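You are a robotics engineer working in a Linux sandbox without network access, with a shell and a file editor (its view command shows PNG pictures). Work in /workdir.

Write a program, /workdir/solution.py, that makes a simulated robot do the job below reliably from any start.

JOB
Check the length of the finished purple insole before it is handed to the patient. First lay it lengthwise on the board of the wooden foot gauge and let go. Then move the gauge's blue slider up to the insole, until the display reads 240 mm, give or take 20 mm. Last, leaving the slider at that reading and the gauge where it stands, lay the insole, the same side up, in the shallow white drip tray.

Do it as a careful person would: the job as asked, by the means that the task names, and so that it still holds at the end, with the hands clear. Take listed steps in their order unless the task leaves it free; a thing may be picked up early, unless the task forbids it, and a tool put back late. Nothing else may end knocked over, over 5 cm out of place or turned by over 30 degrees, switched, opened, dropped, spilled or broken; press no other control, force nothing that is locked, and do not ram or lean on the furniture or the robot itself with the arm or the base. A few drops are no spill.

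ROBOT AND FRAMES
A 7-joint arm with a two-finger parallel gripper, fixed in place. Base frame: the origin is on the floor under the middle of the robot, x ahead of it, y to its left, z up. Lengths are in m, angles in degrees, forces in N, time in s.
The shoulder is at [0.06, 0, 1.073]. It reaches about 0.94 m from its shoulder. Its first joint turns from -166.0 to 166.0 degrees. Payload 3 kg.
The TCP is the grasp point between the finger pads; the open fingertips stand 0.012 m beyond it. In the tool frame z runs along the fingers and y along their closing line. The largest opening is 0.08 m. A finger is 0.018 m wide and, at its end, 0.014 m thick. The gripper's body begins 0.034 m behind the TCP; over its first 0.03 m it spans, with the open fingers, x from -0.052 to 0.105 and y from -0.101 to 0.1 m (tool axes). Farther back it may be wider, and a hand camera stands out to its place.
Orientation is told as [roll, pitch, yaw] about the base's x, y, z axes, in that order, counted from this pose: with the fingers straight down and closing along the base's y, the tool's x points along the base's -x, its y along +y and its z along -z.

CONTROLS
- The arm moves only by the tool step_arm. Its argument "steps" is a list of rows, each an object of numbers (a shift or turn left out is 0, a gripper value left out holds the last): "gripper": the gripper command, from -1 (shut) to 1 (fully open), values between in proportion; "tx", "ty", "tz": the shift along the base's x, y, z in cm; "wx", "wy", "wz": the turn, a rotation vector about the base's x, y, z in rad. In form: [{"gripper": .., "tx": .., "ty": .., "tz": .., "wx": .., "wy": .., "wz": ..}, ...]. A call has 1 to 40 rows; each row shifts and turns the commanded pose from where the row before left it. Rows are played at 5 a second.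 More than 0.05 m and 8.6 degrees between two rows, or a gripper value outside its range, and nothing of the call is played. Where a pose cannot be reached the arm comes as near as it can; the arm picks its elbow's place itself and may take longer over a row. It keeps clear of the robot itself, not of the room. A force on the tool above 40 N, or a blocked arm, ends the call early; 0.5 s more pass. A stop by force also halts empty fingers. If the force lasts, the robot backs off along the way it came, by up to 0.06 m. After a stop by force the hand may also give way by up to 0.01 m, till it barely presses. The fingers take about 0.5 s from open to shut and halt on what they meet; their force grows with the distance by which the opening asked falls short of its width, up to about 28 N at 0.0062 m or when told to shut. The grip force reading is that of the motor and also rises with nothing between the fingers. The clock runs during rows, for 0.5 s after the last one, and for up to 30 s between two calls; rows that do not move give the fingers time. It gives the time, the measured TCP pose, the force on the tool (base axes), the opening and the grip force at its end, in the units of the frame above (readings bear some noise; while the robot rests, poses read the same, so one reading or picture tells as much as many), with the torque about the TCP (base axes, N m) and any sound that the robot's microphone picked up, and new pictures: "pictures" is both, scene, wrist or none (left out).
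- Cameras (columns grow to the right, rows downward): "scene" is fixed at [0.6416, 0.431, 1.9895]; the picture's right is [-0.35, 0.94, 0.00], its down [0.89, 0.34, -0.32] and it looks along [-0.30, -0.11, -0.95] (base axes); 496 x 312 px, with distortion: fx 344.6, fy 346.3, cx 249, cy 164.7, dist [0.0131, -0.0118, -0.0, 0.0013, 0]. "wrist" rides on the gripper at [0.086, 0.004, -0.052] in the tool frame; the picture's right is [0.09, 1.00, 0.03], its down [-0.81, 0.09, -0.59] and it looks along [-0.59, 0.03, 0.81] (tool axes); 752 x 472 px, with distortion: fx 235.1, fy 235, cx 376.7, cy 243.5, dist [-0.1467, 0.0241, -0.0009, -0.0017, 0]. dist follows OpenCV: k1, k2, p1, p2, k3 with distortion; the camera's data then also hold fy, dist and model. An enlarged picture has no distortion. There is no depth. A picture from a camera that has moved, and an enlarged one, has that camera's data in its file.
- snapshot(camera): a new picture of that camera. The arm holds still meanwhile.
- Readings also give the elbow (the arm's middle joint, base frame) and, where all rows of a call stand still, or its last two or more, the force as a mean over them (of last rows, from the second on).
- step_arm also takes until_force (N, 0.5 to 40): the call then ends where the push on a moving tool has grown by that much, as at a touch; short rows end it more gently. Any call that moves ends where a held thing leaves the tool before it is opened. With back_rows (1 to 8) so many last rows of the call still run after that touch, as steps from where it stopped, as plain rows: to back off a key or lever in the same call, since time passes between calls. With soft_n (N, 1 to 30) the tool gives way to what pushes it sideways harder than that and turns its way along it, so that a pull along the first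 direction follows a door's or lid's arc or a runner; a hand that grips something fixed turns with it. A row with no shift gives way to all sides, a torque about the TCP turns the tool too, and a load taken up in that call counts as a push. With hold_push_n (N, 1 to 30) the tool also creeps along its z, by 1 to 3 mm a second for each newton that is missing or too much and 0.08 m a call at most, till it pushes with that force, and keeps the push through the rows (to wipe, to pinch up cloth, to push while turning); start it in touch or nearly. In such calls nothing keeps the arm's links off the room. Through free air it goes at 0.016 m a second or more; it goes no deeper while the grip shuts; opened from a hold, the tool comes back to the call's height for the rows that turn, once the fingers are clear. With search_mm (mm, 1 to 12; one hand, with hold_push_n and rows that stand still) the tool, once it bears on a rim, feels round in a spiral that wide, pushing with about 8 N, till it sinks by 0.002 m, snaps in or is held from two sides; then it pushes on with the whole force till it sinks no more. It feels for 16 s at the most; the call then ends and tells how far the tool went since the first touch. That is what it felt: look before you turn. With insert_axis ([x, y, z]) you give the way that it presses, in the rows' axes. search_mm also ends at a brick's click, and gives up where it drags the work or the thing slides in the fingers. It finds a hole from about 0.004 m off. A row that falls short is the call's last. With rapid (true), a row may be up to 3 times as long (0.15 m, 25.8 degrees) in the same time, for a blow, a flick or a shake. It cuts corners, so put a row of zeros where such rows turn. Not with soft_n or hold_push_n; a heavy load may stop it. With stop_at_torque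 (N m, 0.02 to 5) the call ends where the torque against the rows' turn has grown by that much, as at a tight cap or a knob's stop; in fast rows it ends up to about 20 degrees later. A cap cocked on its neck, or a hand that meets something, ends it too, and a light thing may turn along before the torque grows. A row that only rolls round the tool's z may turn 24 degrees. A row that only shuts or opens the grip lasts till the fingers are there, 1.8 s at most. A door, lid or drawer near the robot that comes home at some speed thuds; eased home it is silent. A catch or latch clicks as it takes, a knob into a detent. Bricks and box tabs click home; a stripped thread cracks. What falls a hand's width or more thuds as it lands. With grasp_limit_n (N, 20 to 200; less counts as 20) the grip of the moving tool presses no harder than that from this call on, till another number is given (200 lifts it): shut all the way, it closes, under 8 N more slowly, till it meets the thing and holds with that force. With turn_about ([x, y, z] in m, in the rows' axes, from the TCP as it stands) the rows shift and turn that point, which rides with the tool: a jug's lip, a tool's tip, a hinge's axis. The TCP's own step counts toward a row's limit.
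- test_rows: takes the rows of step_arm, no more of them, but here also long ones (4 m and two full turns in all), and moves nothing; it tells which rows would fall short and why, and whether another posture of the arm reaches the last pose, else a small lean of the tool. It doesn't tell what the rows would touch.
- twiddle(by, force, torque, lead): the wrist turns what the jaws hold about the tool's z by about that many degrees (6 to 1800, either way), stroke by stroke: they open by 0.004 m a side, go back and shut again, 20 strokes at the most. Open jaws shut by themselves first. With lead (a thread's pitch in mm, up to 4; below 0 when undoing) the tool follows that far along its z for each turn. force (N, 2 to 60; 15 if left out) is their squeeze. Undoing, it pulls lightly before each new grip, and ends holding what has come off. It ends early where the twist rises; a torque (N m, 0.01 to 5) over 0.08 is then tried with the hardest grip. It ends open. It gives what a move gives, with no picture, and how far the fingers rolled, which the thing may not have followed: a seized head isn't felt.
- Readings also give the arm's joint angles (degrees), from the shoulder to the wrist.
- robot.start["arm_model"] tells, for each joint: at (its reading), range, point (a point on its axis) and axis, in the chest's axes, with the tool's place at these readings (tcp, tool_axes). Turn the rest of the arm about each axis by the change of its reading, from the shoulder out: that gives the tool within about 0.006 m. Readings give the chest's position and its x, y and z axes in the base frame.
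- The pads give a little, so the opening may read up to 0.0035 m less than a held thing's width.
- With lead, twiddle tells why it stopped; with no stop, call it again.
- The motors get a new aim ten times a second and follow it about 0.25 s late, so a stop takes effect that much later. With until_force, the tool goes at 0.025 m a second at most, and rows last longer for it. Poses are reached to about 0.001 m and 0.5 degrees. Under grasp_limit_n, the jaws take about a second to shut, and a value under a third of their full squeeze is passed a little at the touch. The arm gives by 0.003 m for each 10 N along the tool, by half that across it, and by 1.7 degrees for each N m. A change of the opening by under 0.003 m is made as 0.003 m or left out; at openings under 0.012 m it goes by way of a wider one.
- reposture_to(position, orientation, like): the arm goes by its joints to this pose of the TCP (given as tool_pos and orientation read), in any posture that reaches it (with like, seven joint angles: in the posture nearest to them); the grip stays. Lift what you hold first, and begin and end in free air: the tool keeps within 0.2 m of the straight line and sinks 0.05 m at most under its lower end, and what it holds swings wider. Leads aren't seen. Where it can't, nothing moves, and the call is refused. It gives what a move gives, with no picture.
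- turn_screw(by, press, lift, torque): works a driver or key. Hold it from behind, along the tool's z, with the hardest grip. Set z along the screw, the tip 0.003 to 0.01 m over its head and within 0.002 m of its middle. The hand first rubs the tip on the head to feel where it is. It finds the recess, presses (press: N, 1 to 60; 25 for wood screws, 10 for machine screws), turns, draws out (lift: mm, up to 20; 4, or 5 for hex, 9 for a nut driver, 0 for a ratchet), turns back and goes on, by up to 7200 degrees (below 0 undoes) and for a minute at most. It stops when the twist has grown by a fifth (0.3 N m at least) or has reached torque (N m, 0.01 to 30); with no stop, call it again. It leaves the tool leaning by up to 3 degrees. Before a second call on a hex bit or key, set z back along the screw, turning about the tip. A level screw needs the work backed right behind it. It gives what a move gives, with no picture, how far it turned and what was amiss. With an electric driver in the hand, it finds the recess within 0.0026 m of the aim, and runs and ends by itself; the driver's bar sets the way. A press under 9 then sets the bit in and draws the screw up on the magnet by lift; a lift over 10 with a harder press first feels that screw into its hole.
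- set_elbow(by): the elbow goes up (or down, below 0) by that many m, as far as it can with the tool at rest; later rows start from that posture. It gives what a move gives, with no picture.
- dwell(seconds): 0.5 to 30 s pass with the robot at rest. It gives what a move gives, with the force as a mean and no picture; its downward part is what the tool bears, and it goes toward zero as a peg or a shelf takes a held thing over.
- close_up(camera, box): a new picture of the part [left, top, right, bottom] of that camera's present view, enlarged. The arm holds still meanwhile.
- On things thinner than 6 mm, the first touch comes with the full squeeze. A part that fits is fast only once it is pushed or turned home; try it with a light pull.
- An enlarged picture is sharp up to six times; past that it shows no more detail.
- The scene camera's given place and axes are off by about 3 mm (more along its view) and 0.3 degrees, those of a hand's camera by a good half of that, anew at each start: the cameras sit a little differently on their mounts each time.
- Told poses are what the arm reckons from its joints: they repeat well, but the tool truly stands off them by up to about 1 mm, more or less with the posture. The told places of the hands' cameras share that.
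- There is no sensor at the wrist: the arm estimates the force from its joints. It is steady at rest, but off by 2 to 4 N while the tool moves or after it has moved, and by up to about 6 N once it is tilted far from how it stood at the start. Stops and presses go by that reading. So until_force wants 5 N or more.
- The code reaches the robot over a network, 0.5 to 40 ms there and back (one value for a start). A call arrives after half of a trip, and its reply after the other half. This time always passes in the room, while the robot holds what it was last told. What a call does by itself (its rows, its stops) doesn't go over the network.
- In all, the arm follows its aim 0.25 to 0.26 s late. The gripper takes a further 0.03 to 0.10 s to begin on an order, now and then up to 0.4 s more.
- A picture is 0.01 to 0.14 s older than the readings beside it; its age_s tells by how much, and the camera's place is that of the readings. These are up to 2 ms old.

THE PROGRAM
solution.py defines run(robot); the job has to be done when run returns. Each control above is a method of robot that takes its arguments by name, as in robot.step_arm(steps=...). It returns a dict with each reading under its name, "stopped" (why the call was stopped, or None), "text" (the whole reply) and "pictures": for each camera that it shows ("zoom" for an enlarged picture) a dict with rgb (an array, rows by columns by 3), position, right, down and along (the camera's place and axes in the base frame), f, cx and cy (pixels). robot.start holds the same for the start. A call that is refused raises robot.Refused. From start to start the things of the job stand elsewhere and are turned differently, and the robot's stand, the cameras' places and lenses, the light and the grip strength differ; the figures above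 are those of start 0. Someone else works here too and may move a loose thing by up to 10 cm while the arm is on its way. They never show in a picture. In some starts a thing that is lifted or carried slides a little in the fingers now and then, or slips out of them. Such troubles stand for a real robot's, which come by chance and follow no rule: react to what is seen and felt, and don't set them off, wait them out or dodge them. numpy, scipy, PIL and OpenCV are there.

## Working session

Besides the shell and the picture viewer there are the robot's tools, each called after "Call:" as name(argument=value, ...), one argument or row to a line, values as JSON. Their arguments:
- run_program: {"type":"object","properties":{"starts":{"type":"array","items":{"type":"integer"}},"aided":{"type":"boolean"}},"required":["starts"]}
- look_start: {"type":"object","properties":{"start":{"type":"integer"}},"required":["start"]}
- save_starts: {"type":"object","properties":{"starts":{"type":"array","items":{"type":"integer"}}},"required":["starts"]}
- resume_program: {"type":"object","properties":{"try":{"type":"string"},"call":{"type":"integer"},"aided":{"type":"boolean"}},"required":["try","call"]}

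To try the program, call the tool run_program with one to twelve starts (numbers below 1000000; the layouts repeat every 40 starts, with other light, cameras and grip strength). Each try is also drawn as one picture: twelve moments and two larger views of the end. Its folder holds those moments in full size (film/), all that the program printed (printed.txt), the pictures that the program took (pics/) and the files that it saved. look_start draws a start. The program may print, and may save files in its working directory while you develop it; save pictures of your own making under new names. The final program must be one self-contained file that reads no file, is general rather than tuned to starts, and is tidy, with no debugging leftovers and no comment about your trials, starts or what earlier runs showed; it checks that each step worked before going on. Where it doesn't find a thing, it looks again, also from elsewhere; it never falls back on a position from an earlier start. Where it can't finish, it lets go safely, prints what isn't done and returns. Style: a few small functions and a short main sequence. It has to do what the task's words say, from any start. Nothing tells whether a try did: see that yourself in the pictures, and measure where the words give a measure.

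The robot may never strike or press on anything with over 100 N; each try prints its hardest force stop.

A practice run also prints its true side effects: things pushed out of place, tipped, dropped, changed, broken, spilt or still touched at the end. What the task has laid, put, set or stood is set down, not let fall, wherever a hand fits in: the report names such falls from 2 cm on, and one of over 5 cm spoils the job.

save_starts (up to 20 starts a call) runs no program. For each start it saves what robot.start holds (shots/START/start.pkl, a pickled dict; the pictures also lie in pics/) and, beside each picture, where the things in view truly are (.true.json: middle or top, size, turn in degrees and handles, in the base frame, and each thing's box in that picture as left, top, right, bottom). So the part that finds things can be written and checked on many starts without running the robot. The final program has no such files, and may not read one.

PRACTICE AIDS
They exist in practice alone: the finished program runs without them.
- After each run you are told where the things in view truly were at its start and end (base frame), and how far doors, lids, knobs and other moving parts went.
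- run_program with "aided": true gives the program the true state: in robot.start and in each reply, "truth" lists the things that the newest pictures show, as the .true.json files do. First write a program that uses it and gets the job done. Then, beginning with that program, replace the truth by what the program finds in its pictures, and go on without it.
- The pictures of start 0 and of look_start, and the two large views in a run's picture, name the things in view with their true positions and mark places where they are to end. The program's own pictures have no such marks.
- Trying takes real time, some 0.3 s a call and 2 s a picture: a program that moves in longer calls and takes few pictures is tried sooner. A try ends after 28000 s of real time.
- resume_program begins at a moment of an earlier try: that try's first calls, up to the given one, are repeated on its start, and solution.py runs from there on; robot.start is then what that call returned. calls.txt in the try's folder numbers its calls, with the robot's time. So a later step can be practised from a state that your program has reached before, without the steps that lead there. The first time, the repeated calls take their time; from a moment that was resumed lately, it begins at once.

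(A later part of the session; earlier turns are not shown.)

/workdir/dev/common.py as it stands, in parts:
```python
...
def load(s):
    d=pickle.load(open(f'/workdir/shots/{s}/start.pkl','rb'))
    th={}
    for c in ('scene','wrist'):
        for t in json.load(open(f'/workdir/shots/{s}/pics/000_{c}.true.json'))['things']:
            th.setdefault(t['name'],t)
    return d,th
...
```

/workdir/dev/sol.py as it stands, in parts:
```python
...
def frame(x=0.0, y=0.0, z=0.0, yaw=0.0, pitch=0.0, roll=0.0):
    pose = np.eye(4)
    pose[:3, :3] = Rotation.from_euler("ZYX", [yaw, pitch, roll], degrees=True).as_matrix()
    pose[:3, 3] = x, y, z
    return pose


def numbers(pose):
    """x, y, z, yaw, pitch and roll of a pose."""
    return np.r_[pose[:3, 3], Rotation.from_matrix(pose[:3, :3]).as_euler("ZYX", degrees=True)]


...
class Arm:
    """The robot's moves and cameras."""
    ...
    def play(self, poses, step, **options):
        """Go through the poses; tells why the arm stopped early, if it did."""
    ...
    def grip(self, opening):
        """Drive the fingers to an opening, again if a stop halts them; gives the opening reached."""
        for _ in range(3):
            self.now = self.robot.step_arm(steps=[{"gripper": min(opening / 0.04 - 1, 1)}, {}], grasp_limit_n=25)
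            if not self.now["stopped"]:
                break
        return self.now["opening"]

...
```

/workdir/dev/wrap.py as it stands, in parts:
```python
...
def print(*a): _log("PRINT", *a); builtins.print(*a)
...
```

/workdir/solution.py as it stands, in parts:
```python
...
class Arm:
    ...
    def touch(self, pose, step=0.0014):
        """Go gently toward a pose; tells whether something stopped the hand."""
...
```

```bash
cd /workdir/dev && ./lg 016_start36 | awk '/#143 /,/#152 /' | cut -c1-150; echo ......; ./lg 016_start36 | awk '/#173 /,/#183 /' | cut -c1-150; echo ==== 37; n=$(grep -n "at 130 N" ../runs/016_start37/log.txt | head -1 | cut -d: -f1); sed -n "$((n-24)),$((n+8))p" ../runs/016_start37/log.txt | sed 's/  */ /g' | cut -c1-170; echo ==== 38;  n=$(grep -n "at 116 N" ../runs/016_start38/log.txt | head -1 | cut -d: -f1); sed -n "$((n-24)),$((n+8))p" ../runs/016_start38/log.txt | sed 's/  */ /g'| cut -c1-170
```

```text
 #143 t=261.6 [197.4 14.2 21.3 91.7 -14.7 10.4] op 0.07 F [0.8, -0.9, 0.8] 
>> ease_out
 #144 t=262.5 [197. 13.8 51.3 91.9 -14.6 10.7] op 0.07 F [-1.1, -0.9, -0.3] 
 #145 t=265.3 [196.8 13.7 51.7 91.9 -14.6 10.7] op 0.0 F [-0.4, 0.1, -0.5] 
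 #146 t=266.4 [200. -38.1 48.6 98.8 -0.2 0.1] op 0.0 F [1.0, 0.4, 1.6] 
 #147 t=272.0 [200.4 -38.1 18.5 98.2 0.2 -0.1] op 0.0 F [-1.2, -1.0, 0.7] touch stopped in row 25
 #148 t=273.3 [200.3 -38.1 18.5 98.4 -0.1 -0.3] op 0.0 F [-0.6, -0.9, 0.8] touch stopped in row 4
 #149 t=276.2 [214.1 -49.4 16.2 98.4 -0.1 -0.3] op 0.0 F [-0.9, -0.2, 0.8] stopped in row 12
 !! ease_out stopped in row 12
 !! pick stopped in row 12
 !! lay_on_gauge stopped in row 12
PRINT Trouble: stopped in row 12
>> let_go
 #150 t=277.0 [214. -49.3 17.6 98.3 -0.2 -0.1] op 0.033 F [-0.6, -1.3, 0.7] stopped in row 1
 #151 t=278.2 [213.7 -48.9 16.5 98.3 0. -0.1] op 0.04 F [-0.5, -1.4, -0.4] 
 #152 t=280.3 [214. -49. 129.6 98.3 -0.1 -0.1] op 0.04 F [1.0, -0.5, 0.5] 
......
 #173 t=310.8 [210. 3.4 63. 101.9 -16.8 -0.8] op 0.0696 F [-0.2, -1.3, 3.3] 
>> ease_out
 #174 t=311.5 [210.2 2.3 93. 102. -16.7 -1. ] op 0.0696 F [-0.4, -1.2, -0.5] 
 #175 t=314.3 [210.2 3.3 92.8 102. -16.7 -1. ] op 0.0 F [0.1, -0.3, -0.4] 
 #176 t=315.4 [225.5 -47.5 42.6 106.8 -0.3 0.1] op 0.0 F [-0.6, -0.8, 1.0] 
 #177 t=320.6 [225.5 -47.7 15.2 107.1 0. -0.1] op 0.0 F [-0.2, 0.4, 1.4] touch stopped in row 23
 #178 t=321.9 [225.6 -47.7 15.2 107.1 0. -0.1] op 0.0 F [-0.6, -0.2, 1.2] touch stopped in row 4
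 #179 t=327.0 [256.6 -73.2 12.8 107.1 0. -0.1] op 0.0 F [0.0, -0.4, 1.1] 
 #180 t=328.2 [256.8 -73.1 93.3 107.1 0. -0.1] op 0.0 F [0.5, 0.2, -1.3] 
>> locate_insole
 #181 t=329.5 [163.3 -62.7 149.4 90. 0. -0.1] op 0.0 F [-0.9, 0.2, -0.3] 
 #182 t=330.2 [163.6 -62.7 149.5 90.2 -0.1 0. ] op 0.0 F [-0.9, 0.2, -0.1] 
 TRUE ins [245.6 -58.2 -9.7 -73.2] tilt 7 tray [596.9 26.8 -10. 86.8] gauge [-0.7 0.7 0. -0.2] read 281.9
 == fit_insole 0.72 [204.5 -51.7 57.5 96.8 15.2 15.9] 1.0
 == fit_insole 0.95 [245.5 -57.8 -9.5 -73.2 7.3 2.6] 1.0
 == fit_insole 0.85 [241.4 -53.5 -3.8 -77.5 0. 0. ] 1.0
>> straddle
 #183 t=331.8 [163.5 -62.7 149.6 90.2 -0.1 0. ] op 0.069 F [-1.0, 0.1, 0.0] 
==== 37
 #54 t=91.2 [150.7 -23.4 150. 90.4 0. -0.1] op 0.04 F [0.1, 1.0, 1.2] j4/7 129.7 14.3 
 TRUE ins [203.2 -19.2 0.3 -87.2] tilt 1 tray [611.7 50.5 -10. 89.8] gauge [ 0. 0. 0. -0.2] read 288.9
 == fit_insole 0.72 [179.7 -16.5 66.3 89.4 17.3 27.6] 1.0 0.1s
 == fit_insole 0.91 [203.4 -19.9 -2.6 -86.5 2.1 0. ] 1.0 0.0s
 == fit_insole 0.9 [202.8 -18.9 -1.1 -87.2 0. 0. ] 1.0 0.0s
>> straddle
 #55 t=92.5 [150.7 -23.4 150. 90.4 0. -0.1] op 0.0701 F [0.4, 0.9, 1.1] j4/7 129.6 14.3 
 #56 t=94.2 [201.5 31.6 73.1 87.7 -10.1 0. ] op 0.0701 F [0.1, -0.4, 1.6] j4/7 135.4 11.3 
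 #57 t=96.6 [202.3 31. 44.9 87.7 -10. 0.1] op 0.0701 F [0.7, 0.2, 1.5] j4/7 137.0 10.7 touch stopped in row 9: the force on the tool changed by 
 #58 t=97.6 [201.9 30.9 44.8 87.8 -9.8 0.2] op 0.0701 F [0.1, 0.1, 1.7] j4/7 136.9 10.4 touch stopped in row 3: the force on the tool changed by 
 #59 t=98.4 [201.9 30.9 44.9 87.8 -9.8 0.1] op 0.0701 F [0.6, 0.6, 0.8] j4/7 136.9 10.5 
 TRUE ins [203.2 -19.2 0.3 -87.2] tilt 1 tray [611.7 50.5 -10. 89.8] gauge [ 0. 0. 0. -0.2] read 287.9
 == fit_insole 0.89 [202.1 -22.1 1. -86.3 0.9 -2. ] 1.0 0.1s
 #60 t=99.5 [201.8 30.7 44.4 88. -10.3 1. ] op 0.0701 F [-0.2, -0.4, -0.6] j4/7 137.5 8.9 touch stopped in row 3: the force on the tool changed by 
 #61 t=100.9 [201.6 30.8 44.1 88. -10.4 1.4] op 0.0701 F [-0.9, 0.1, 1.0] j4/7 137.6 8.4 touch stopped in row 5: the force on the tool changed by 
 #62 t=101.7 [201.6 30.7 44.2 88. -10.4 1.3] op 0.0701 F [-0.7, 0.2, 1.1] j4/7 137.6 8.4 
>> ease_out
 #63 t=102.4 [201.5 30.5 74.7 88.1 -10.4 1.2] op 0.0701 F [-0.8, 1.6, 0.2] j4/7 135.9 9.2 
 #64 t=105.9 [201.6 30.6 74.6 88.1 -10.4 1.2] op 0.0 F [-0.7, 1.7, 0.3] j4/7 135.9 9.2 
 #65 t=107.0 [202.8 -27.4 50.6 94. -0.1 0. ] op 0.0 F [0.1, 0.9, 0.8] j4/7 140.2 4.0 
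 #66 t=112.4 [202.3 -27.2 20.3 93.4 0.1 -0.1] op 0.0 F [-0.5, 2.0, -0.5] j4/7 141.8 4.2 touch stopped in row 25: the force on the tool passed its limit at 88 N (the readi
 #67 t=113.3 [202.1 -27.4 22. 93.4 -0.1 -0.2] op 0.0 F [0.8, 3.2, 0.4] j4/7 141.8 4.5 touch stopped in row 3: the force on the tool passed its limit at 74 N (the readings
 #68 t=114.1 [202.4 -29.1 33.2 93.1 -1. -0.4] op 0.0 F [-0.6, -1.7, 5.4] j4/7 141.7 5.3 touch stopped in row 1: the force on the tool passed its limit at 108 N (the readi
 #69 t=114.7 [202.8 -27.7 21.8 93.3 -0.1 -0.4] op 0.0 F [-0.7, 1.5, -0.7] j4/7 141.8 4.8 touch stopped in row 1: the force on the tool passed its limit at 107 N (the read
 #70 t=115.2 [202.7 -27. 22.1 93.3 -0.2 -0.3] op 0.0 F [-0.6, 1.9, 0.9] j4/7 141.9 4.7 stopped in row 1: the force on the tool passed its limit at 130 N (the readings are
 !! ease_out stopped in row 1: the force on the tool passed its limit at 130 N (the readings are from after the stop); the commanded pose is now the measured one
 !! pick stopped in row 1: the force on the tool passed its limit at 130 N (the readings are from after the stop); the commanded pose is now the measured one
 !! lay_on_gauge stopped in row 1: the force on the tool passed its limit at 130 N (the readings are from after the stop); the commanded pose is now the measured one
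PRINT Trouble: stopped in row 1: the force on the tool passed its limit at 130 N (the readings are from after the stop); the commanded pose is now the measured one
>> let_go
 #71 t=116.4 [203. -27.9 21.3 93.3 -0.1 -0.3] op 0.04 F [-1.5, 0.9, 0.1] j4/7 142.0 4.7 
 #72 t=118.5 [203.5 -27.9 129.6 93.3 0. -0.3] op 0.04 F [-1.2, 2.1, -1.3] j4/7 134.1 5.5 
>> lay_on_gauge
==== 38
>> locate_insole
 #137 t=233.6 [125.5 -11.6 149.2 89.9 0.1 -0.2] op 0.0 F [0.2, 0.2, -0.5] j4/7 110.5 14.7 
 #138 t=234.3 [125.9 -11.9 148.8 89.8 0.1 -0.2] op 0.0 F [-0.8, 0.5, -0.5] j4/7 110.6 14.7 
 TRUE ins [191.7 1.6 1.3 -84. ] tilt 12 tray [626.6 39.2 -10. 92. ] gauge [ 0. 0. 0. -0.] read 271.8
 == fit_insole 0.76 [162. 4.7 68. 88.2 14.3 27.2] 1.0 0.1s
 == fit_insole 0.96 [188.5 3.8 4.3 -85.3 2.9 -12.4] 1.0 0.1s
 == fit_insole 0.7 [193.7 7.1 -9.2 -87.8 0. 0. ] 1.0 0.1s
>> straddle
 #139 t=235.9 [125.9 -11.9 148.8 89.8 0.1 -0.2] op 0.0698 F [-0.8, 0.6, -0.5] j4/7 110.6 14.7 
 #140 t=237.4 [192.9 53.1 113.5 87.5 -11.6 12.7] op 0.0698 F [0.5, 1.1, -1.2] j4/7 114.1 -2.5 
 #141 t=241.8 [193.1 52.6 39.2 87.4 -11.8 13.1] op 0.0698 F [-0.3, 0.4, -0.5] j4/7 118.7 -4.5 touch 
 #142 t=242.5 [193.2 52.6 39.2 87.4 -11.8 13.1] op 0.0698 F [-0.2, 0.3, -0.6] j4/7 118.7 -4.5 
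 TRUE ins [191.7 1.6 1.3 -84. ] tilt 12 tray [626.6 39.2 -10. 92. ] gauge [ 0. 0. 0. -0.] read 271.8
 == fit_insole 0.89 [189.5 4.3 2.5 -83.6 5. -13.6] 1.0 0.1s
 #143 t=243.3 [193.1 52.2 37.6 89.4 -13.3 14.3] op 0.0698 F [0.2, 0.5, -1.0] j4/7 119.6 -9.5 touch 
 #144 t=245.1 [191.7 52.6 34.4 89.4 -13.3 14.4] op 0.0701 F [0.5, 1.5, 0.8] j4/7 119.7 -9.5 touch stopped in row 6: the force on the tool changed by 
 #145 t=246.5 [191.3 52.5 34.1 89.4 -13.3 14.5] op 0.0701 F [0.4, 0.3, 0.8] j4/7 119.7 -9.5 touch stopped in row 5: the force on the tool changed by 
 #146 t=247.2 [191.3 52.5 34.1 89.4 -13.3 14.5] op 0.0701 F [0.7, 0.6, 0.7] j4/7 119.7 -9.5 
>> ease_out
 #147 t=248.0 [191.9 52.4 63.5 89.3 -13.3 14.3] op 0.0698 F [1.5, 1.7, -1.3] j4/7 118.4 -8.4 
 #148 t=249.3 [191.8 52.4 63.6 89.3 -13.3 14.3] op 0.0 F [1.7, 2.0, -1.3] j4/7 118.4 -8.4 
 #149 t=250.5 [190.4 -0.6 52. 96.4 -0.3 -0.1] op 0.0 F [1.2, 0.6, 0.5] j4/7 119.0 2.8 
 #150 t=256.0 [190.4 -0.8 22.2 96.3 0.1 0.2] op 0.0 F [0.2, 0.5, -1.3] j4/7 120.2 3.4 touch stopped in row 25: the force on the tool changed b 
 #151 t=257.3 [190.2 -0.3 22. 96.3 0.1 0.2] op 0.0 F [1.0, -0.8, -1.6] j4/7 120.1 3.5 touch stopped in row 4: the force on the tool changed by 
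 #152 t=259.4 [195.7 -6. 22.2 96.4 -0.2 0. ] op 0.0 F [-0.1, 0.8, -0.6] j4/7 121.7 2.8 stopped in row 8: the force on the tool passed its limit at 116 N (the readings are
 !! ease_out stopped in row 8: the force on the tool passed its limit at 116 N (the readings are from after the stop); the commanded pose is now the measured one
 !! pick stopped in row 8: the force on the tool passed its limit at 116 N (the readings are from after the stop); the commanded pose is now the measured one
 !! lay_on_gauge stopped in row 8: the force on the tool passed its limit at 116 N (the readings are from after the stop); the commanded pose is now the measured one
PRINT Trouble: stopped in row 8: the force on the tool passed its limit at 116 N (the readings are from after the stop); the commanded pose is now the measured one
>> let_go
 #153 t=260.5 [195.6 -6.5 22.9 96.4 -0.3 -0.1] op 0.0397 F [0.0, 0.6, 3.3] j4/7 121.8 3.0 
 #154 t=262.6 [195.1 -6.6 128.2 96.4 -0.2 0. ] op 0.04 F [0.1, -0.1, -1.8] j4/7 114.4 0.8 
>> lay_on_gauge
```

```bash
cd /workdir && grep -H "passed its limit" runs/0*/log.txt | grep "#" | sed 's/log.txt://; s/F \[.*j4.7/ /; s/(the readings.*//; s/: the force on the tool passed its limit//; s/  */ /g' | cut -c1-170
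```

```text
runs/008_start1/ #8 t=14.5 [19.6 -0.3 13.3 89.6 0.1 0. ] op 0.0799 104.2 9.5 touch stopped in row 11 at 40 N (the 
runs/008_start12/ #128 t=205.5 [-63.5 6.4 14.7 176.4 -10.1 -0.1] op 0.0686 115.8 -60.3 touch stopped in row 2 at 40 N (the 
runs/009_start0/ #47 t=82.9 [-62.3 3.2 13.9 175.1 -9.6 0. ] op 0.0618 111.4 -55.4 touch stopped in row 9 at 40 N (the 
runs/009_start23/ #79 t=139.0 [-66.3 0.5 13.5 174.6 -9.9 0. ] op 0.0695 102.7 -63.5 touch stopped in row 2 at 40 N (the 
runs/009_start6/ #47 t=81.7 [-62.2 2.3 13.5 174.6 -9.6 0.2] op 0.0615 127.7 -70.1 touch stopped in row 7 at 40 N (the 
runs/009_start6/ #79 t=135.3 [-68.3 1.7 13.6 174.7 -10. -0.1] op 0.0695 127.7 -69.3 touch stopped in row 1 at 40 N (the 
runs/009_start7/ #47 t=80.7 [-62.4 2.8 14. 175.3 -9.8 0.2] op 0.0616 127.5 -56.8 touch stopped in row 9 at 40 N (the 
runs/011_start11/ #64 t=113.0 [273.3 97. 104.1 155.2 -23.1 7.9] op 0.0691 110.8 -85.6 stopped in row 12 at 54 N 
runs/011_start11/ #70 t=122.9 [274.3 98.5 107.9 151.8 -21.8 7.7] op 0.0694 111.2 -81.0 stopped in row 12 at 42 N 
runs/011_start11/ #76 t=131.9 [275.1 98.2 107.6 150.5 -21.1 7.4] op 0.0716 111.7 -79.0 stopped in row 11 at 40 N 
runs/011_start11/ #82 t=141.1 [274.7 98.2 107.3 151.2 -21.5 7.6] op 0.0701 111.5 -79.9 stopped in row 12 at 48 N 
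runs/011_start11/ #88 t=151.1 [274.9 98. 107.4 150.4 -21.3 7.8] op 0.0691 111.6 -78.9 stopped in row 12 at 40 N 
runs/011_start11/ #94 t=160.3 [274.7 98. 108.1 153.9 -22.6 7.3] op 0.0694 111.2 -83.1 stopped in row 12 at 49 N 
runs/011_start13/ #80 t=138.6 [-62.3 2.1 12.5 176.7 -8.8 0.1] op 0.0618 109.8 -61.8 stopped in row 1 at 40 N 
runs/011_start15/ #85 t=142.4 [256. 60.6 98.8 123. -4.9 41.3] op 0.07 105.7 -62.0 stopped in row 10 at 80 N 
runs/011_start15/ #91 t=155.1 [293.5 89.1 76.6 -86.5 -28.7 -10.3] op 0.07 93.9 -197.9 stopped in row 29 at 50 N 
runs/011_start15/ #97 t=168.2 [269.9 99.9 103.5 148.9 -23.4 8.1] op 0.07 118.3 -92.1 stopped in row 11 at 63 N 
runs/011_start15/ #103 t=177.3 [280.7 89.5 105.4 141.9 -21.8 7.8] op 0.07 121.9 -85.8 stopped in row 10 at 70 N 
runs/011_start15/ #104 t=177.9 [282. 90.3 108.2 141.8 -21.7 8.2] op 0.0799 121.1 -85.5 stopped in row 1 at 78 N 
runs/011_start15/ #109 t=185.6 [278.1 92.7 108.6 139.5 -20.2 10.5] op 0.07 119.4 -81.9 stopped in row 10 at 61 N 
runs/011_start15/ #115 t=194.1 [278.4 92.6 108.1 139.6 -20.1 10.3] op 0.07 119.5 -81.9 stopped in row 10 at 59 N 
runs/011_start15/ #121 t=202.8 [281.9 89.5 107.9 142.5 -21.8 8. ] op 0.07 121.3 -86.1 stopped in row 10 at 70 N 
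runs/011_start8/ #172 t=322.5 [-62.3 3. 13.2 174.7 -10.5 0.1] op 0.0616 120.7 -43.0 stopped in row 2 at 40 N 
runs/012_start22/ #52 t=84.1 [-65. 2. 14.1 176.3 -8.1 0. ] op 0.0615 101.5 -62.8 touch stopped in row 8 at 40 N 
runs/012_start22/ #53 t=85.2 [-65.1 1.8 14.4 176.4 -8.1 0. ] op 0.0615 101.5 -62.8 touch stopped in row 3 at 40 N 
runs/012_start28/ #9 t=16.7 [20. 0. 11.9 90.1 0. 0. ] op 0.0799 126.5 31.5 touch stopped in row 4 at 40 N 
runs/012_start29/ #104 t=168.2 [-63.6 3.5 14. 174.4 -10.4 0. ] op 0.069 126.8 -67.9 stopped in row 1 at 40 N 
runs/013_start36/ #9 t=16.8 [19.3 0.6 12.5 89.6 0. 0. ] op 0.08 97.2 27.6 touch stopped in row 3 at 40 N 
runs/014_start11/ #80 t=147.9 [262.1 105.1 -17.6 172.9 0.2 12.1] op 0.0217 101.5 -84.3 stopped in row 1 at 44 N 
runs/014_start11/ #82 t=154.5 [263.9 105.4 -11.5 172.8 0.2 11.3] op 0.0084 102.0 -84.1 stopped in row 2 at 40 N 
runs/014_start39/ #191 t=348.5 [-62.8 -0.1 12.8 175.7 -10.3 0. ] op 0.0695 132.9 -75.6 touch stopped in row 2 at 40 N 
runs/016_start36/ #149 t=276.2 [214.1 -49.4 16.2 98.4 -0.1 -0.3] op 0.0 121.8 -1.1 stopped in row 12 at 76 N 
runs/016_start36/ #150 t=277.0 [214. -49.3 17.6 98.3 -0.2 -0.1] op 0.033 121.7 -1.0 stopped in row 1 at 96 N 
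runs/016_start36/ #226 t=406.4 [193.7 -0.8 23.7 92.2 0.1 -0.3] op 0.0 109.8 7.5 touch stopped in row 25 at 102 N 
runs/016_start36/ #227 t=407.0 [193.7 -0.8 23.4 92.3 0. -0.4] op 0.0 109.7 7.6 touch stopped in row 1 at 103 N 
runs/016_start36/ #228 t=407.7 [193.7 -0.7 23.4 92.3 -0.1 -0.3] op 0.0 109.8 7.6 stopped in row 1 at 72 N 
runs/016_start36/ #229 t=409.2 [193.9 -1.1 24.5 92.3 0. -0.2] op 0.04 109.8 7.5 stopped in row 2 at 85 N 
runs/016_start37/ #66 t=112.4 [202.3 -27.2 20.3 93.4 0.1 -0.1] op 0.0 141.8 4.2 touch stopped in row 25 at 88 N 
runs/016_start37/ #67 t=113.3 [202.1 -27.4 22. 93.4 -0.1 -0.2] op 0.0 141.8 4.5 touch stopped in row 3 at 74 N 
runs/016_start37/ #68 t=114.1 [202.4 -29.1 33.2 93.1 -1. -0.4] op 0.0 141.7 5.3 touch stopped in row 1 at 108 N 
runs/016_start37/ #69 t=114.7 [202.8 -27.7 21.8 93.3 -0.1 -0.4] op 0.0 141.8 4.8 touch stopped in row 1 at 107 N 
runs/016_start37/ #70 t=115.2 [202.7 -27. 22.1 93.3 -0.2 -0.3] op 0.0 141.9 4.7 stopped in row 1 at 130 N 
runs/016_start38/ #152 t=259.4 [195.7 -6. 22.2 96.4 -0.2 0. ] op 0.0 121.7 2.8 stopped in row 8 at 116 N 
runs/016_start39/ #161 t=257.0 [-60.2 0.7 12.6 175.2 -10.1 0.1] op 0.0692 133.1 -73.3 touch stopped in row 3 at 50 N 
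runs/016_start39/ #162 t=257.7 [-59.8 1.3 12.5 175.4 -10.1 0. ] op 0.0695 133.1 -73.4 stopped in row 1 at 41 N 
```

```bash
cd /workdir/dev && cat > mkx.py <<'E'
import sys,pickle
d=pickle.load(open(f'/workdir/runs/{sys.argv[1]}/log.pkl','rb'))
s=open('/workdir/dev/sol.py').read()
open('/workdir/solution.py','w').write(s+f"\nG=np.array({d['G'].tolist()})\n"+'''
np.set_printoptions(precision=1, suppress=True, linewidth=200)
class R:
    def __init__(s,r): s.r=r; s.start=r.start; s.Refused=r.Refused
    def __getattr__(s,n):
        def call(**k):
            r=getattr(s.r,n)(**k)
            if "tool_pos" in r:
                p=numbers(inv(G)@frame(*r["tool_pos"], *r["orientation"][::-1])); p[:3]*=1000
                print(p,r["opening"],r["wrist_force"],(r["stopped"] or "")[:75])
            return r
        return call
'''+open(sys.argv[2]).read())
E
cat > x1.py <<'E'
def run(robot):
    arm=Arm.__new__(Arm); arm.robot=R(robot); arm.now=robot.start
    p0=arm.pose
    arm.play([frame(z=-0.04)@p0],0.0014,until_force=6)
    robot.close_up(camera="wrist",box=[290,220,470,340])
    robot.snapshot(camera="wrist")
    arm.play([frame(z=0.02)@arm.pose],0.005)
    robot.snapshot(camera="wrist")
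    arm.grip(0.03)
    arm.play([p0],0.005)
    robot.snapshot(camera="wrist")
E
python mkx.py 016_start37 x1.py; sed -n 62,70p ../runs/016_start37/calls.txt | cut -c1-150
```

```text
62 101.7 s step_arm
63 102.4 s step_arm
64 105.9 s step_arm
65 107.0 s step_arm
66 112.4 s step_arm
67 113.3 s step_arm
68 114.1 s step_arm
69 114.7 s step_arm
70 115.2 s step_arm
```

Call:
resume_program(
  try="016_start37",
  call=65,
)

```text
start 37: the program ran to its end; ended at 116 s after 8 calls; force stops 1, the hardest at 40 N; side effects: made insole was dropped, not set down; the hand isn't clear of gauge slider; finished insole was let fall 6 cm into its place; picture: runs/017_start37/film.png
truly, at the start (base frame, m): finished insole middle [0.43, 0.242, 0.937], turned -46.0 degrees; foot gauge board top [0.233, 0.525, 0.942], turned -46.0 degrees; foot gauge slider middle [0.35, 0.415, 0.961], slid to 0.0 (shut 0.0, open 0.13); drip mat top [0.696, 0.122, 0.932], turned 44.0 degrees; foot gauge middle [0.229, 0.507, 0.958], turned -46.0 degrees
truly, at the end (base frame, m): finished insole middle [0.36, 0.364, 0.951], turned -132.0 degrees; foot gauge board top [0.233, 0.525, 0.942], turned -46.0 degrees; foot gauge slider middle [0.348, 0.417, 0.961], slid to 0.0023 (shut 0.0, open 0.13); drip mat top [0.696, 0.122, 0.932], turned 44.0 degrees; foot gauge middle [0.229, 0.507, 0.958], turned -46.0 degrees; air pump power switch middle [0.408, 0.631, 0.99], turned to -10.0 degrees (shut -10.0, open 10.0); air pump middle [0.373, 0.654, 0.965], turned -46.0 degrees; hot tap middle [0.61, 0.54, 0.965], turned to 0.0 degrees (shut 0.0, open 120.0); air pump cord middle [0.454, 0.69, 0.939]; cold tap middle [0.726, 0.42, 0.965], turned to 0.0 degrees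 (shut 0.0, open 120.0); cotton jar middle [0.769, 0.319, 1.0], turned -46.0 degrees; drip tray middle [0.696, 0.122, 0.932], turned 44.0 degrees; cotton jar lid middle [0.769, 0.319, 1.059], turned -46.0 degrees; pot autoclave cord middle [0.357, 0.8, 0.981]
truly, parts that move: foot gauge slider slides from 0 (shut) to 130 (open) mm: 0 at the start, 0 to 2.4 on the way, 2.3 at the end; air pump power switch turns from -10 (shut) to 10 (open) degrees: -10 at the start, -10 to -10 on the way, -10 at the end; hot tap turns from 0 (shut) to 120 (open) degrees: 0 at the start, 0 to 0 on the way, 0 at the end; pot autoclave latch turns from 0 (shut) to 90 (open) degrees: 0 at the start, 0 to 0 on the way, 0 at the end; pot autoclave start button slides from 0 (shut) to 3 (open) mm: -0 at the start, -0 to -0 on the way, -0 at the end; cold tap turns from 0 (shut) to 120 (open) degrees: 0 at the start, 0 to 0 on the way, 0 at the end; pot autoclave lid turns from 0 (shut) to 95 (open) degrees: -0 at the start, -0 to -0 on the way, -0 at the end; drawer unit top drawer slides from 0 (shut) to 280 (open) mm: 0 at the start, 0 to 0 on the way, 0 at the end
[202.3 -27.   20.3  93.9  -0.1  -0.1] 0.0 [-0.3, 1.6, 1.6] stopped in row 24: the force on the tool passed its limit at 40 N (the read
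[202.6 -27.4  40.5  93.9  -0.1  -0. ] 0.0 [0.2, 1.7, -0.6] 
[202.6 -27.4  40.4  93.9  -0.1  -0. ] 0.0301 [0.3, 1.7, -0.7] 
[202.5 -26.7  50.2  93.9  -0.2   0. ] 0.0301 [-0.2, 0.9, -1.0]
```

```bash
cd /workdir/runs/017_start37 && ls pics | tail -12; python -c "
from PIL import Image; import glob
f=sorted(glob.glob('pics/*.png'))[-4:]; print(f)
ims=[Image.open(x).convert('RGB').resize((752,472)) for x in f[:3]]
W=Image.new('RGB',(1504,944))
for i,m in enumerate(ims): W.paste(m,(752*(i%2),472*(i//2)))
W.save('/tmp/m.png')"
```

```text
086_zoom.json
086_zoom.png
087_wrist.json
087_wrist.png
089_wrist.json
089_wrist.png
092_wrist.json
092_wrist.png
['pics/086_zoom.png', 'pics/087_wrist.png', 'pics/089_wrist.png', 'pics/092_wrist.png']
```

View /tmp/m.png

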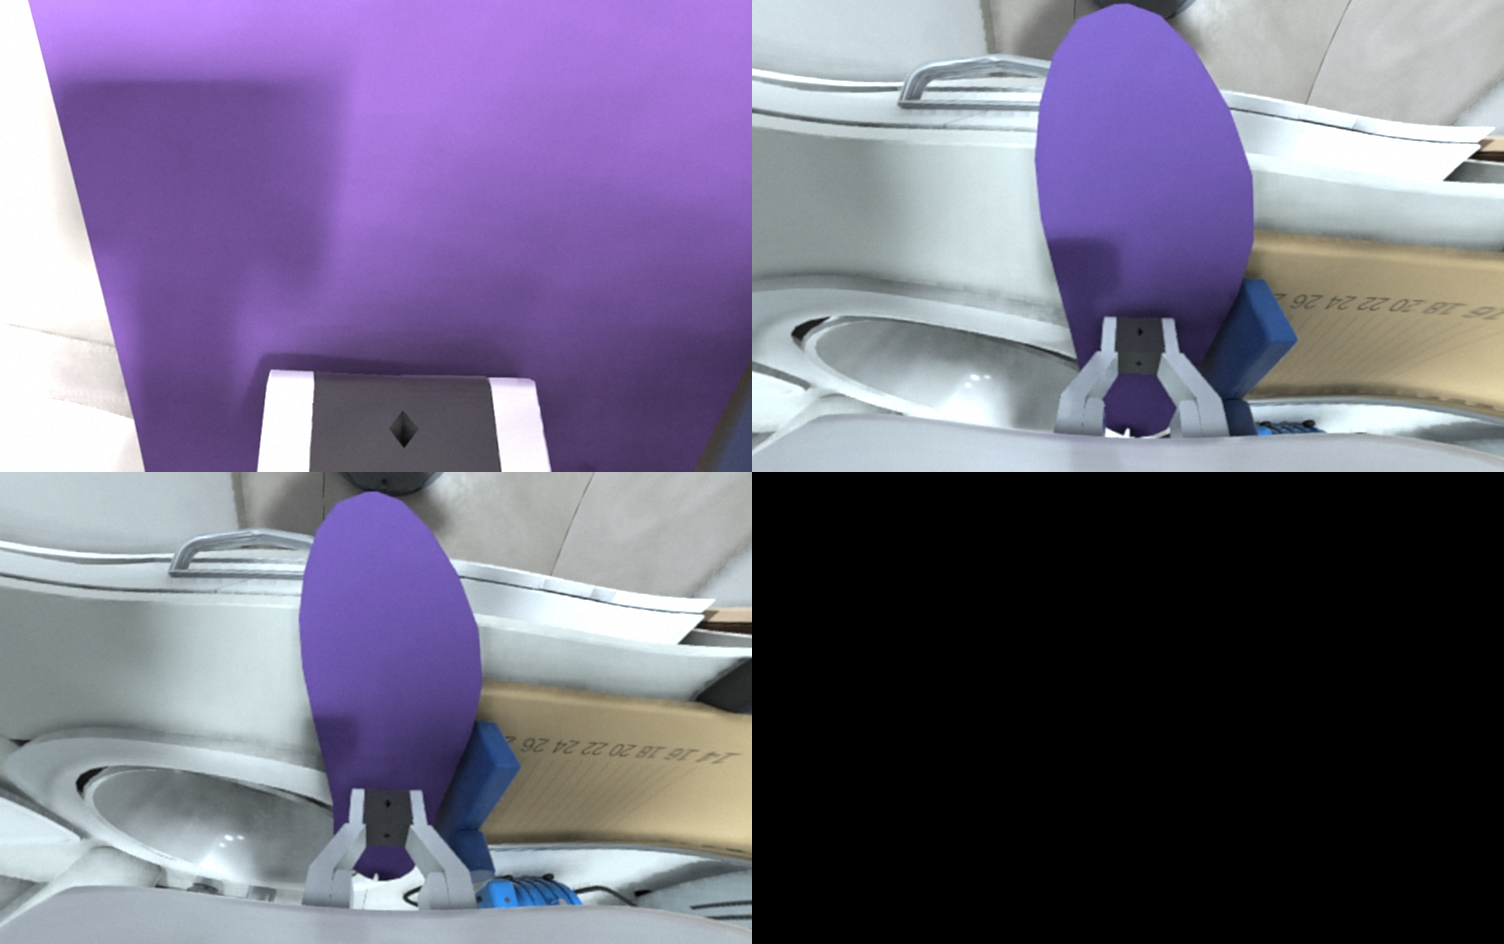

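```bash
cd /workdir/dev && cat > x1.py <<'E'
def run(robot):
    arm=Arm.__new__(Arm); arm.robot=R(robot); arm.now=robot.start
    p0=frame(z=-0.018)@arm.pose
    for op in (0.016,0.0):
      arm.play([p0],0.005); arm.grip(op)
      for i in range(5):
        p=p0@frame(0.004*i)
        arm.play([p],0.005)
        arm.touch(frame(z=-0.022)@p)
        q=frame(z=-0.002)@arm.pose
        arm.play([q,q@frame(-0.003,-0.003),q],0.002)
        arm.play([p],0.005)
E
python mkx.py 016_start37 x1.py; sed -i 's/^                print(p,r\["opening"\]/                if r["stopped"] or abs(r["wrist_force"][2])>3: print(p[:3],r["opening"]/' ../solution.py
```

```text
(no output)
```

Call:
resume_program(
  try="016_start37",
  call=65,
)

```text
start 37: the program ran to its end; ended at 200 s after 58 calls; force stops 2, the hardest at 125 N; side effects: made insole was dropped, not set down; the hand isn't clear of made insole; finished insole was let fall 6 cm into its place; picture: runs/018_start37/film.png
truly, at the start (base frame, m): finished insole middle [0.43, 0.242, 0.937], turned -46.0 degrees; foot gauge board top [0.233, 0.525, 0.942], turned -46.0 degrees; foot gauge slider middle [0.35, 0.415, 0.961], slid to 0.0 (shut 0.0, open 0.13); drip mat top [0.696, 0.122, 0.932], turned 44.0 degrees; foot gauge middle [0.229, 0.507, 0.958], turned -46.0 degrees
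truly, at the end (base frame, m): finished insole middle [0.342, 0.339, 0.946], turned -126.0 degrees; foot gauge board top [0.233, 0.525, 0.942], turned -46.0 degrees; foot gauge slider middle [0.346, 0.419, 0.961], slid to 0.0062 (shut 0.0, open 0.13); drip mat top [0.696, 0.122, 0.932], turned 44.0 degrees; foot gauge middle [0.229, 0.507, 0.958], turned -46.0 degrees; air pump power switch middle [0.408, 0.631, 0.99], turned to -10.0 degrees (shut -10.0, open 10.0); air pump middle [0.373, 0.654, 0.965], turned -46.0 degrees; hot tap middle [0.61, 0.54, 0.965], turned to 0.0 degrees (shut 0.0, open 120.0); air pump cord middle [0.454, 0.69, 0.939]; cold tap middle [0.726, 0.42, 0.965], turned to 0.0 degrees (shut 0.0, open 120.0); cotton jar middle [0.769, 0.319, 1.0], turned -46.0 degrees; drip tray middle [0.696, 0.122, 0.932], turned 44.0 degrees; cotton jar lid middle [0.769, 0.319, 1.059], turned -46.0 degrees; pot autoclave cord middle [0.357, 0.8, 0.981]; drawer unit top drawer middle [0.208, 0.582, 0.615], slid to 0.0 (shut 0.0, open 0.28)
truly, parts that move: foot gauge slider slides from 0 (shut) to 130 (open) mm: 0 at the start, 0 to 6.4 on the way, 6.2 at the end; air pump power switch turns from -10 (shut) to 10 (open) degrees: -10 at the start, -10 to -10 on the way, -10 at the end; hot tap turns from 0 (shut) to 120 (open) degrees: 0 at the start, 0 to 0 on the way, 0 at the end; cold tap turns from 0 (shut) to 120 (open) degrees: 0 at the start, 0 to 0 on the way, 0 at the end; drawer unit top drawer slides from 0 (shut) to 280 (open) mm: 0 at the start, 0 to 0 on the way, 0 at the end
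1.1] stopped in row 3: the force on the tool changed by as much as was asked; th
[202.7 -19.   22.8] 0.0161 [-0.3, -1.5, 4.4] 
[201.5 -15.4  23.3] 0.0161 [-0.9, 0.7, 1.4] stopped in row 11: the force on the tool changed by as much as was asked; t
[201.7 -15.1  23.4] 0.0161 [-0.4, -0.8, 1.5] stopped in row 4: the force on the tool changed by as much as was asked; th
[202.1 -10.9  19.6] 0.0161 [-1.0, 0.4, 1.1] stopped in row 13: the force on the tool changed by as much as was asked; t
[202.2 -10.5  19.6] 0.0161 [-2.0, 1.1, 0.6] stopped in row 4: the force on the tool changed by as much as was asked; th
[202.5 -10.8  19.3] 0.0161 [-0.1, -2.9, 6.8] 
[202.5 -26.5  17.6] 0.0 [0.0, -1.5, 0.5] stopped in row 14: the force on the tool changed by as much as was asked; t
[202.6 -26.3  17.6] 0.0 [-1.2, 0.5, 0.6] stopped in row 4: the force on the tool changed by as much as was asked; th
[203.7 -26.9  17.3] 0.0 [0.7, -1.5, 4.0] 
[202.1 -23.7  17.2] 0.0 [-1.1, 1.7, 1.2] stopped in row 13: the force on the tool changed by as much as was asked; t
[202.7 -21.8  17. ] 0.0 [-0.7, 3.6, 1.4] stopped in row 4: the force on the tool changed by as much as was asked; th
[202.4 -23.2  17. ] 0.0 [1.0, 0.5, -1.1] stopped in row 4: the force on the tool changed by as much as was asked; th
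[203.1 -22.6  17.1] 0.0 [1.4, 0.8, -1.5] stopped in row 4: the force on the tool changed by as much as was asked; th
[202.6 -22.9  16.5] 0.0 [1.0, 0.4, 4.5] 
[202.  -19.2  17.3] 0.0 [0.0, 0.7, 2.0] stopped in row 14: the force on the tool changed by as much as was asked; t
[201.6 -18.3  17.1] 0.0 [-0.1, 0.4, 1.6] stopped in row 4: the force on the tool changed by as much as was asked; th
[202.3 -19.6  17.2] 0.0 [0.0, 1.1, 1.9] stopped in row 4: the force on the tool changed by as much as was asked; th
[202.1 -19.4  17.2] 0.0 [-1.2, 0.7, 1.3] stopped in row 4: the force on the tool changed by as much as was asked; th
[202.3 -19.7  17. ] 0.0 [-1.9, -0.8, 4.5] 
[202.2 -15.3  16.6] 0.0 [-1.5, 0.6, 1.5] stopped in row 15: the force on the tool changed by as much as was asked; t
[202.2 -14.9  16.8] 0.0 [-1.2, 0.7, 1.2] stopped in row 4: the force on the tool changed by as much as was asked; th
[202.6 -15.1  16.9] 0.0 [-0.7, -3.2, 5.0] 
[201.1 -10.2  17.2] 0.0 [1.1, 0.7, 1.7] stopped in row 15: the force on the tool changed by as much as was asked; t
[201.3 -10.6  17.1] 0.0 [1.2, 1.5, 1.7] stopped in row 4: the force on the tool changed by as much as was asked; th
[201.5 -11.1  16.7] 0.0 [-0.8, -0.9, 5.3]
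```

```bash
cd /workdir/runs/018_start37 && head -16 printed.txt
```

```text
[203.  -26.9  21.4] 0.0161 [-0.2, 0.0, 1.4] stopped in row 12: the force on the tool changed by as much as was asked; t
[203.  -26.9  21.2] 0.0161 [-0.3, -0.3, 2.2] stopped in row 4: the force on the tool changed by as much as was asked; th
[205.3 -29.   21.4] 0.0158 [0.1, 1.5, 1.8] stopped in row 6: the force on the tool passed its limit at 125 N (the read
[202.6 -23.   23.7] 0.0158 [-11.6, -9.8, 30.2] stopped in row 11: the force on the tool changed by as much as was asked; t
[202.5 -23.1  23.4] 0.0161 [-1.3, 0.8, 1.7] stopped in row 1: the force on the tool passed its limit at 40 N (the readi
[203.2 -23.3  22.9] 0.0161 [-1.1, -1.5, 5.4] 
[202.3 -19.6  23.3] 0.0161 [1.0, 0.5, 2.4] stopped in row 10: the force on the tool changed by as much as was asked; t
[202.3 -19.6  23.3] 0.0161 [0.7, 0.1, 1.1] stopped in row 3: the force on the tool changed by as much as was asked; th
[202.7 -19.   22.8] 0.0161 [-0.3, -1.5, 4.4] 
[201.5 -15.4  23.3] 0.0161 [-0.9, 0.7, 1.4] stopped in row 11: the force on the tool changed by as much as was asked; t
[201.7 -15.1  23.4] 0.0161 [-0.4, -0.8, 1.5] stopped in row 4: the force on the tool changed by as much as was asked; th
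[202.1 -10.9  19.6] 0.0161 [-1.0, 0.4, 1.1] stopped in row 13: the force on the tool changed by as much as was asked; t
[202.2 -10.5  19.6] 0.0161 [-2.0, 1.1, 0.6] stopped in row 4: the force on the tool changed by as much as was asked; th
[202.5 -10.8  19.3] 0.0161 [-0.1, -2.9, 6.8] 
[202.5 -26.5  17.6] 0.0 [0.0, -1.5, 0.5] stopped in row 14: the force on the tool changed by as much as was asked; t
[202.6 -26.3  17.6] 0.0 [-1.2, 0.5, 0.6] stopped in row 4: the force on the tool changed by as much as was asked; th
```

```bash
cd /workdir && cp dev/sol.py solution.py && awk 'length>120' solution.py | wc -l && python -c "import ast;ast.parse(open('solution.py').read())" && grep -n "open(\|pickle\|truth" solution.py; python -c "
import random; random.seed(5)
L=list(range(40)); random.shuffle(L); print([l+40*random.randrange(2,24000) for l in L+L[:8]])"
```

```text
0
[218303, 379264, 411164, 260779, 706878, 888540, 820234, 268511, 238181, 905289, 258134, 502395, 391717, 28348, 473482, 543905, 217605, 191048, 345853, 85446, 435040, 395066, 790578, 768350, 4497, 781252, 888647, 927667, 442996, 86611, 406352, 465850, 401243, 630215, 912909, 413961, 242273, 630822, 619456, 923719, 230943, 74784, 335844, 30059, 468878, 529980, 23794, 719751]
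```

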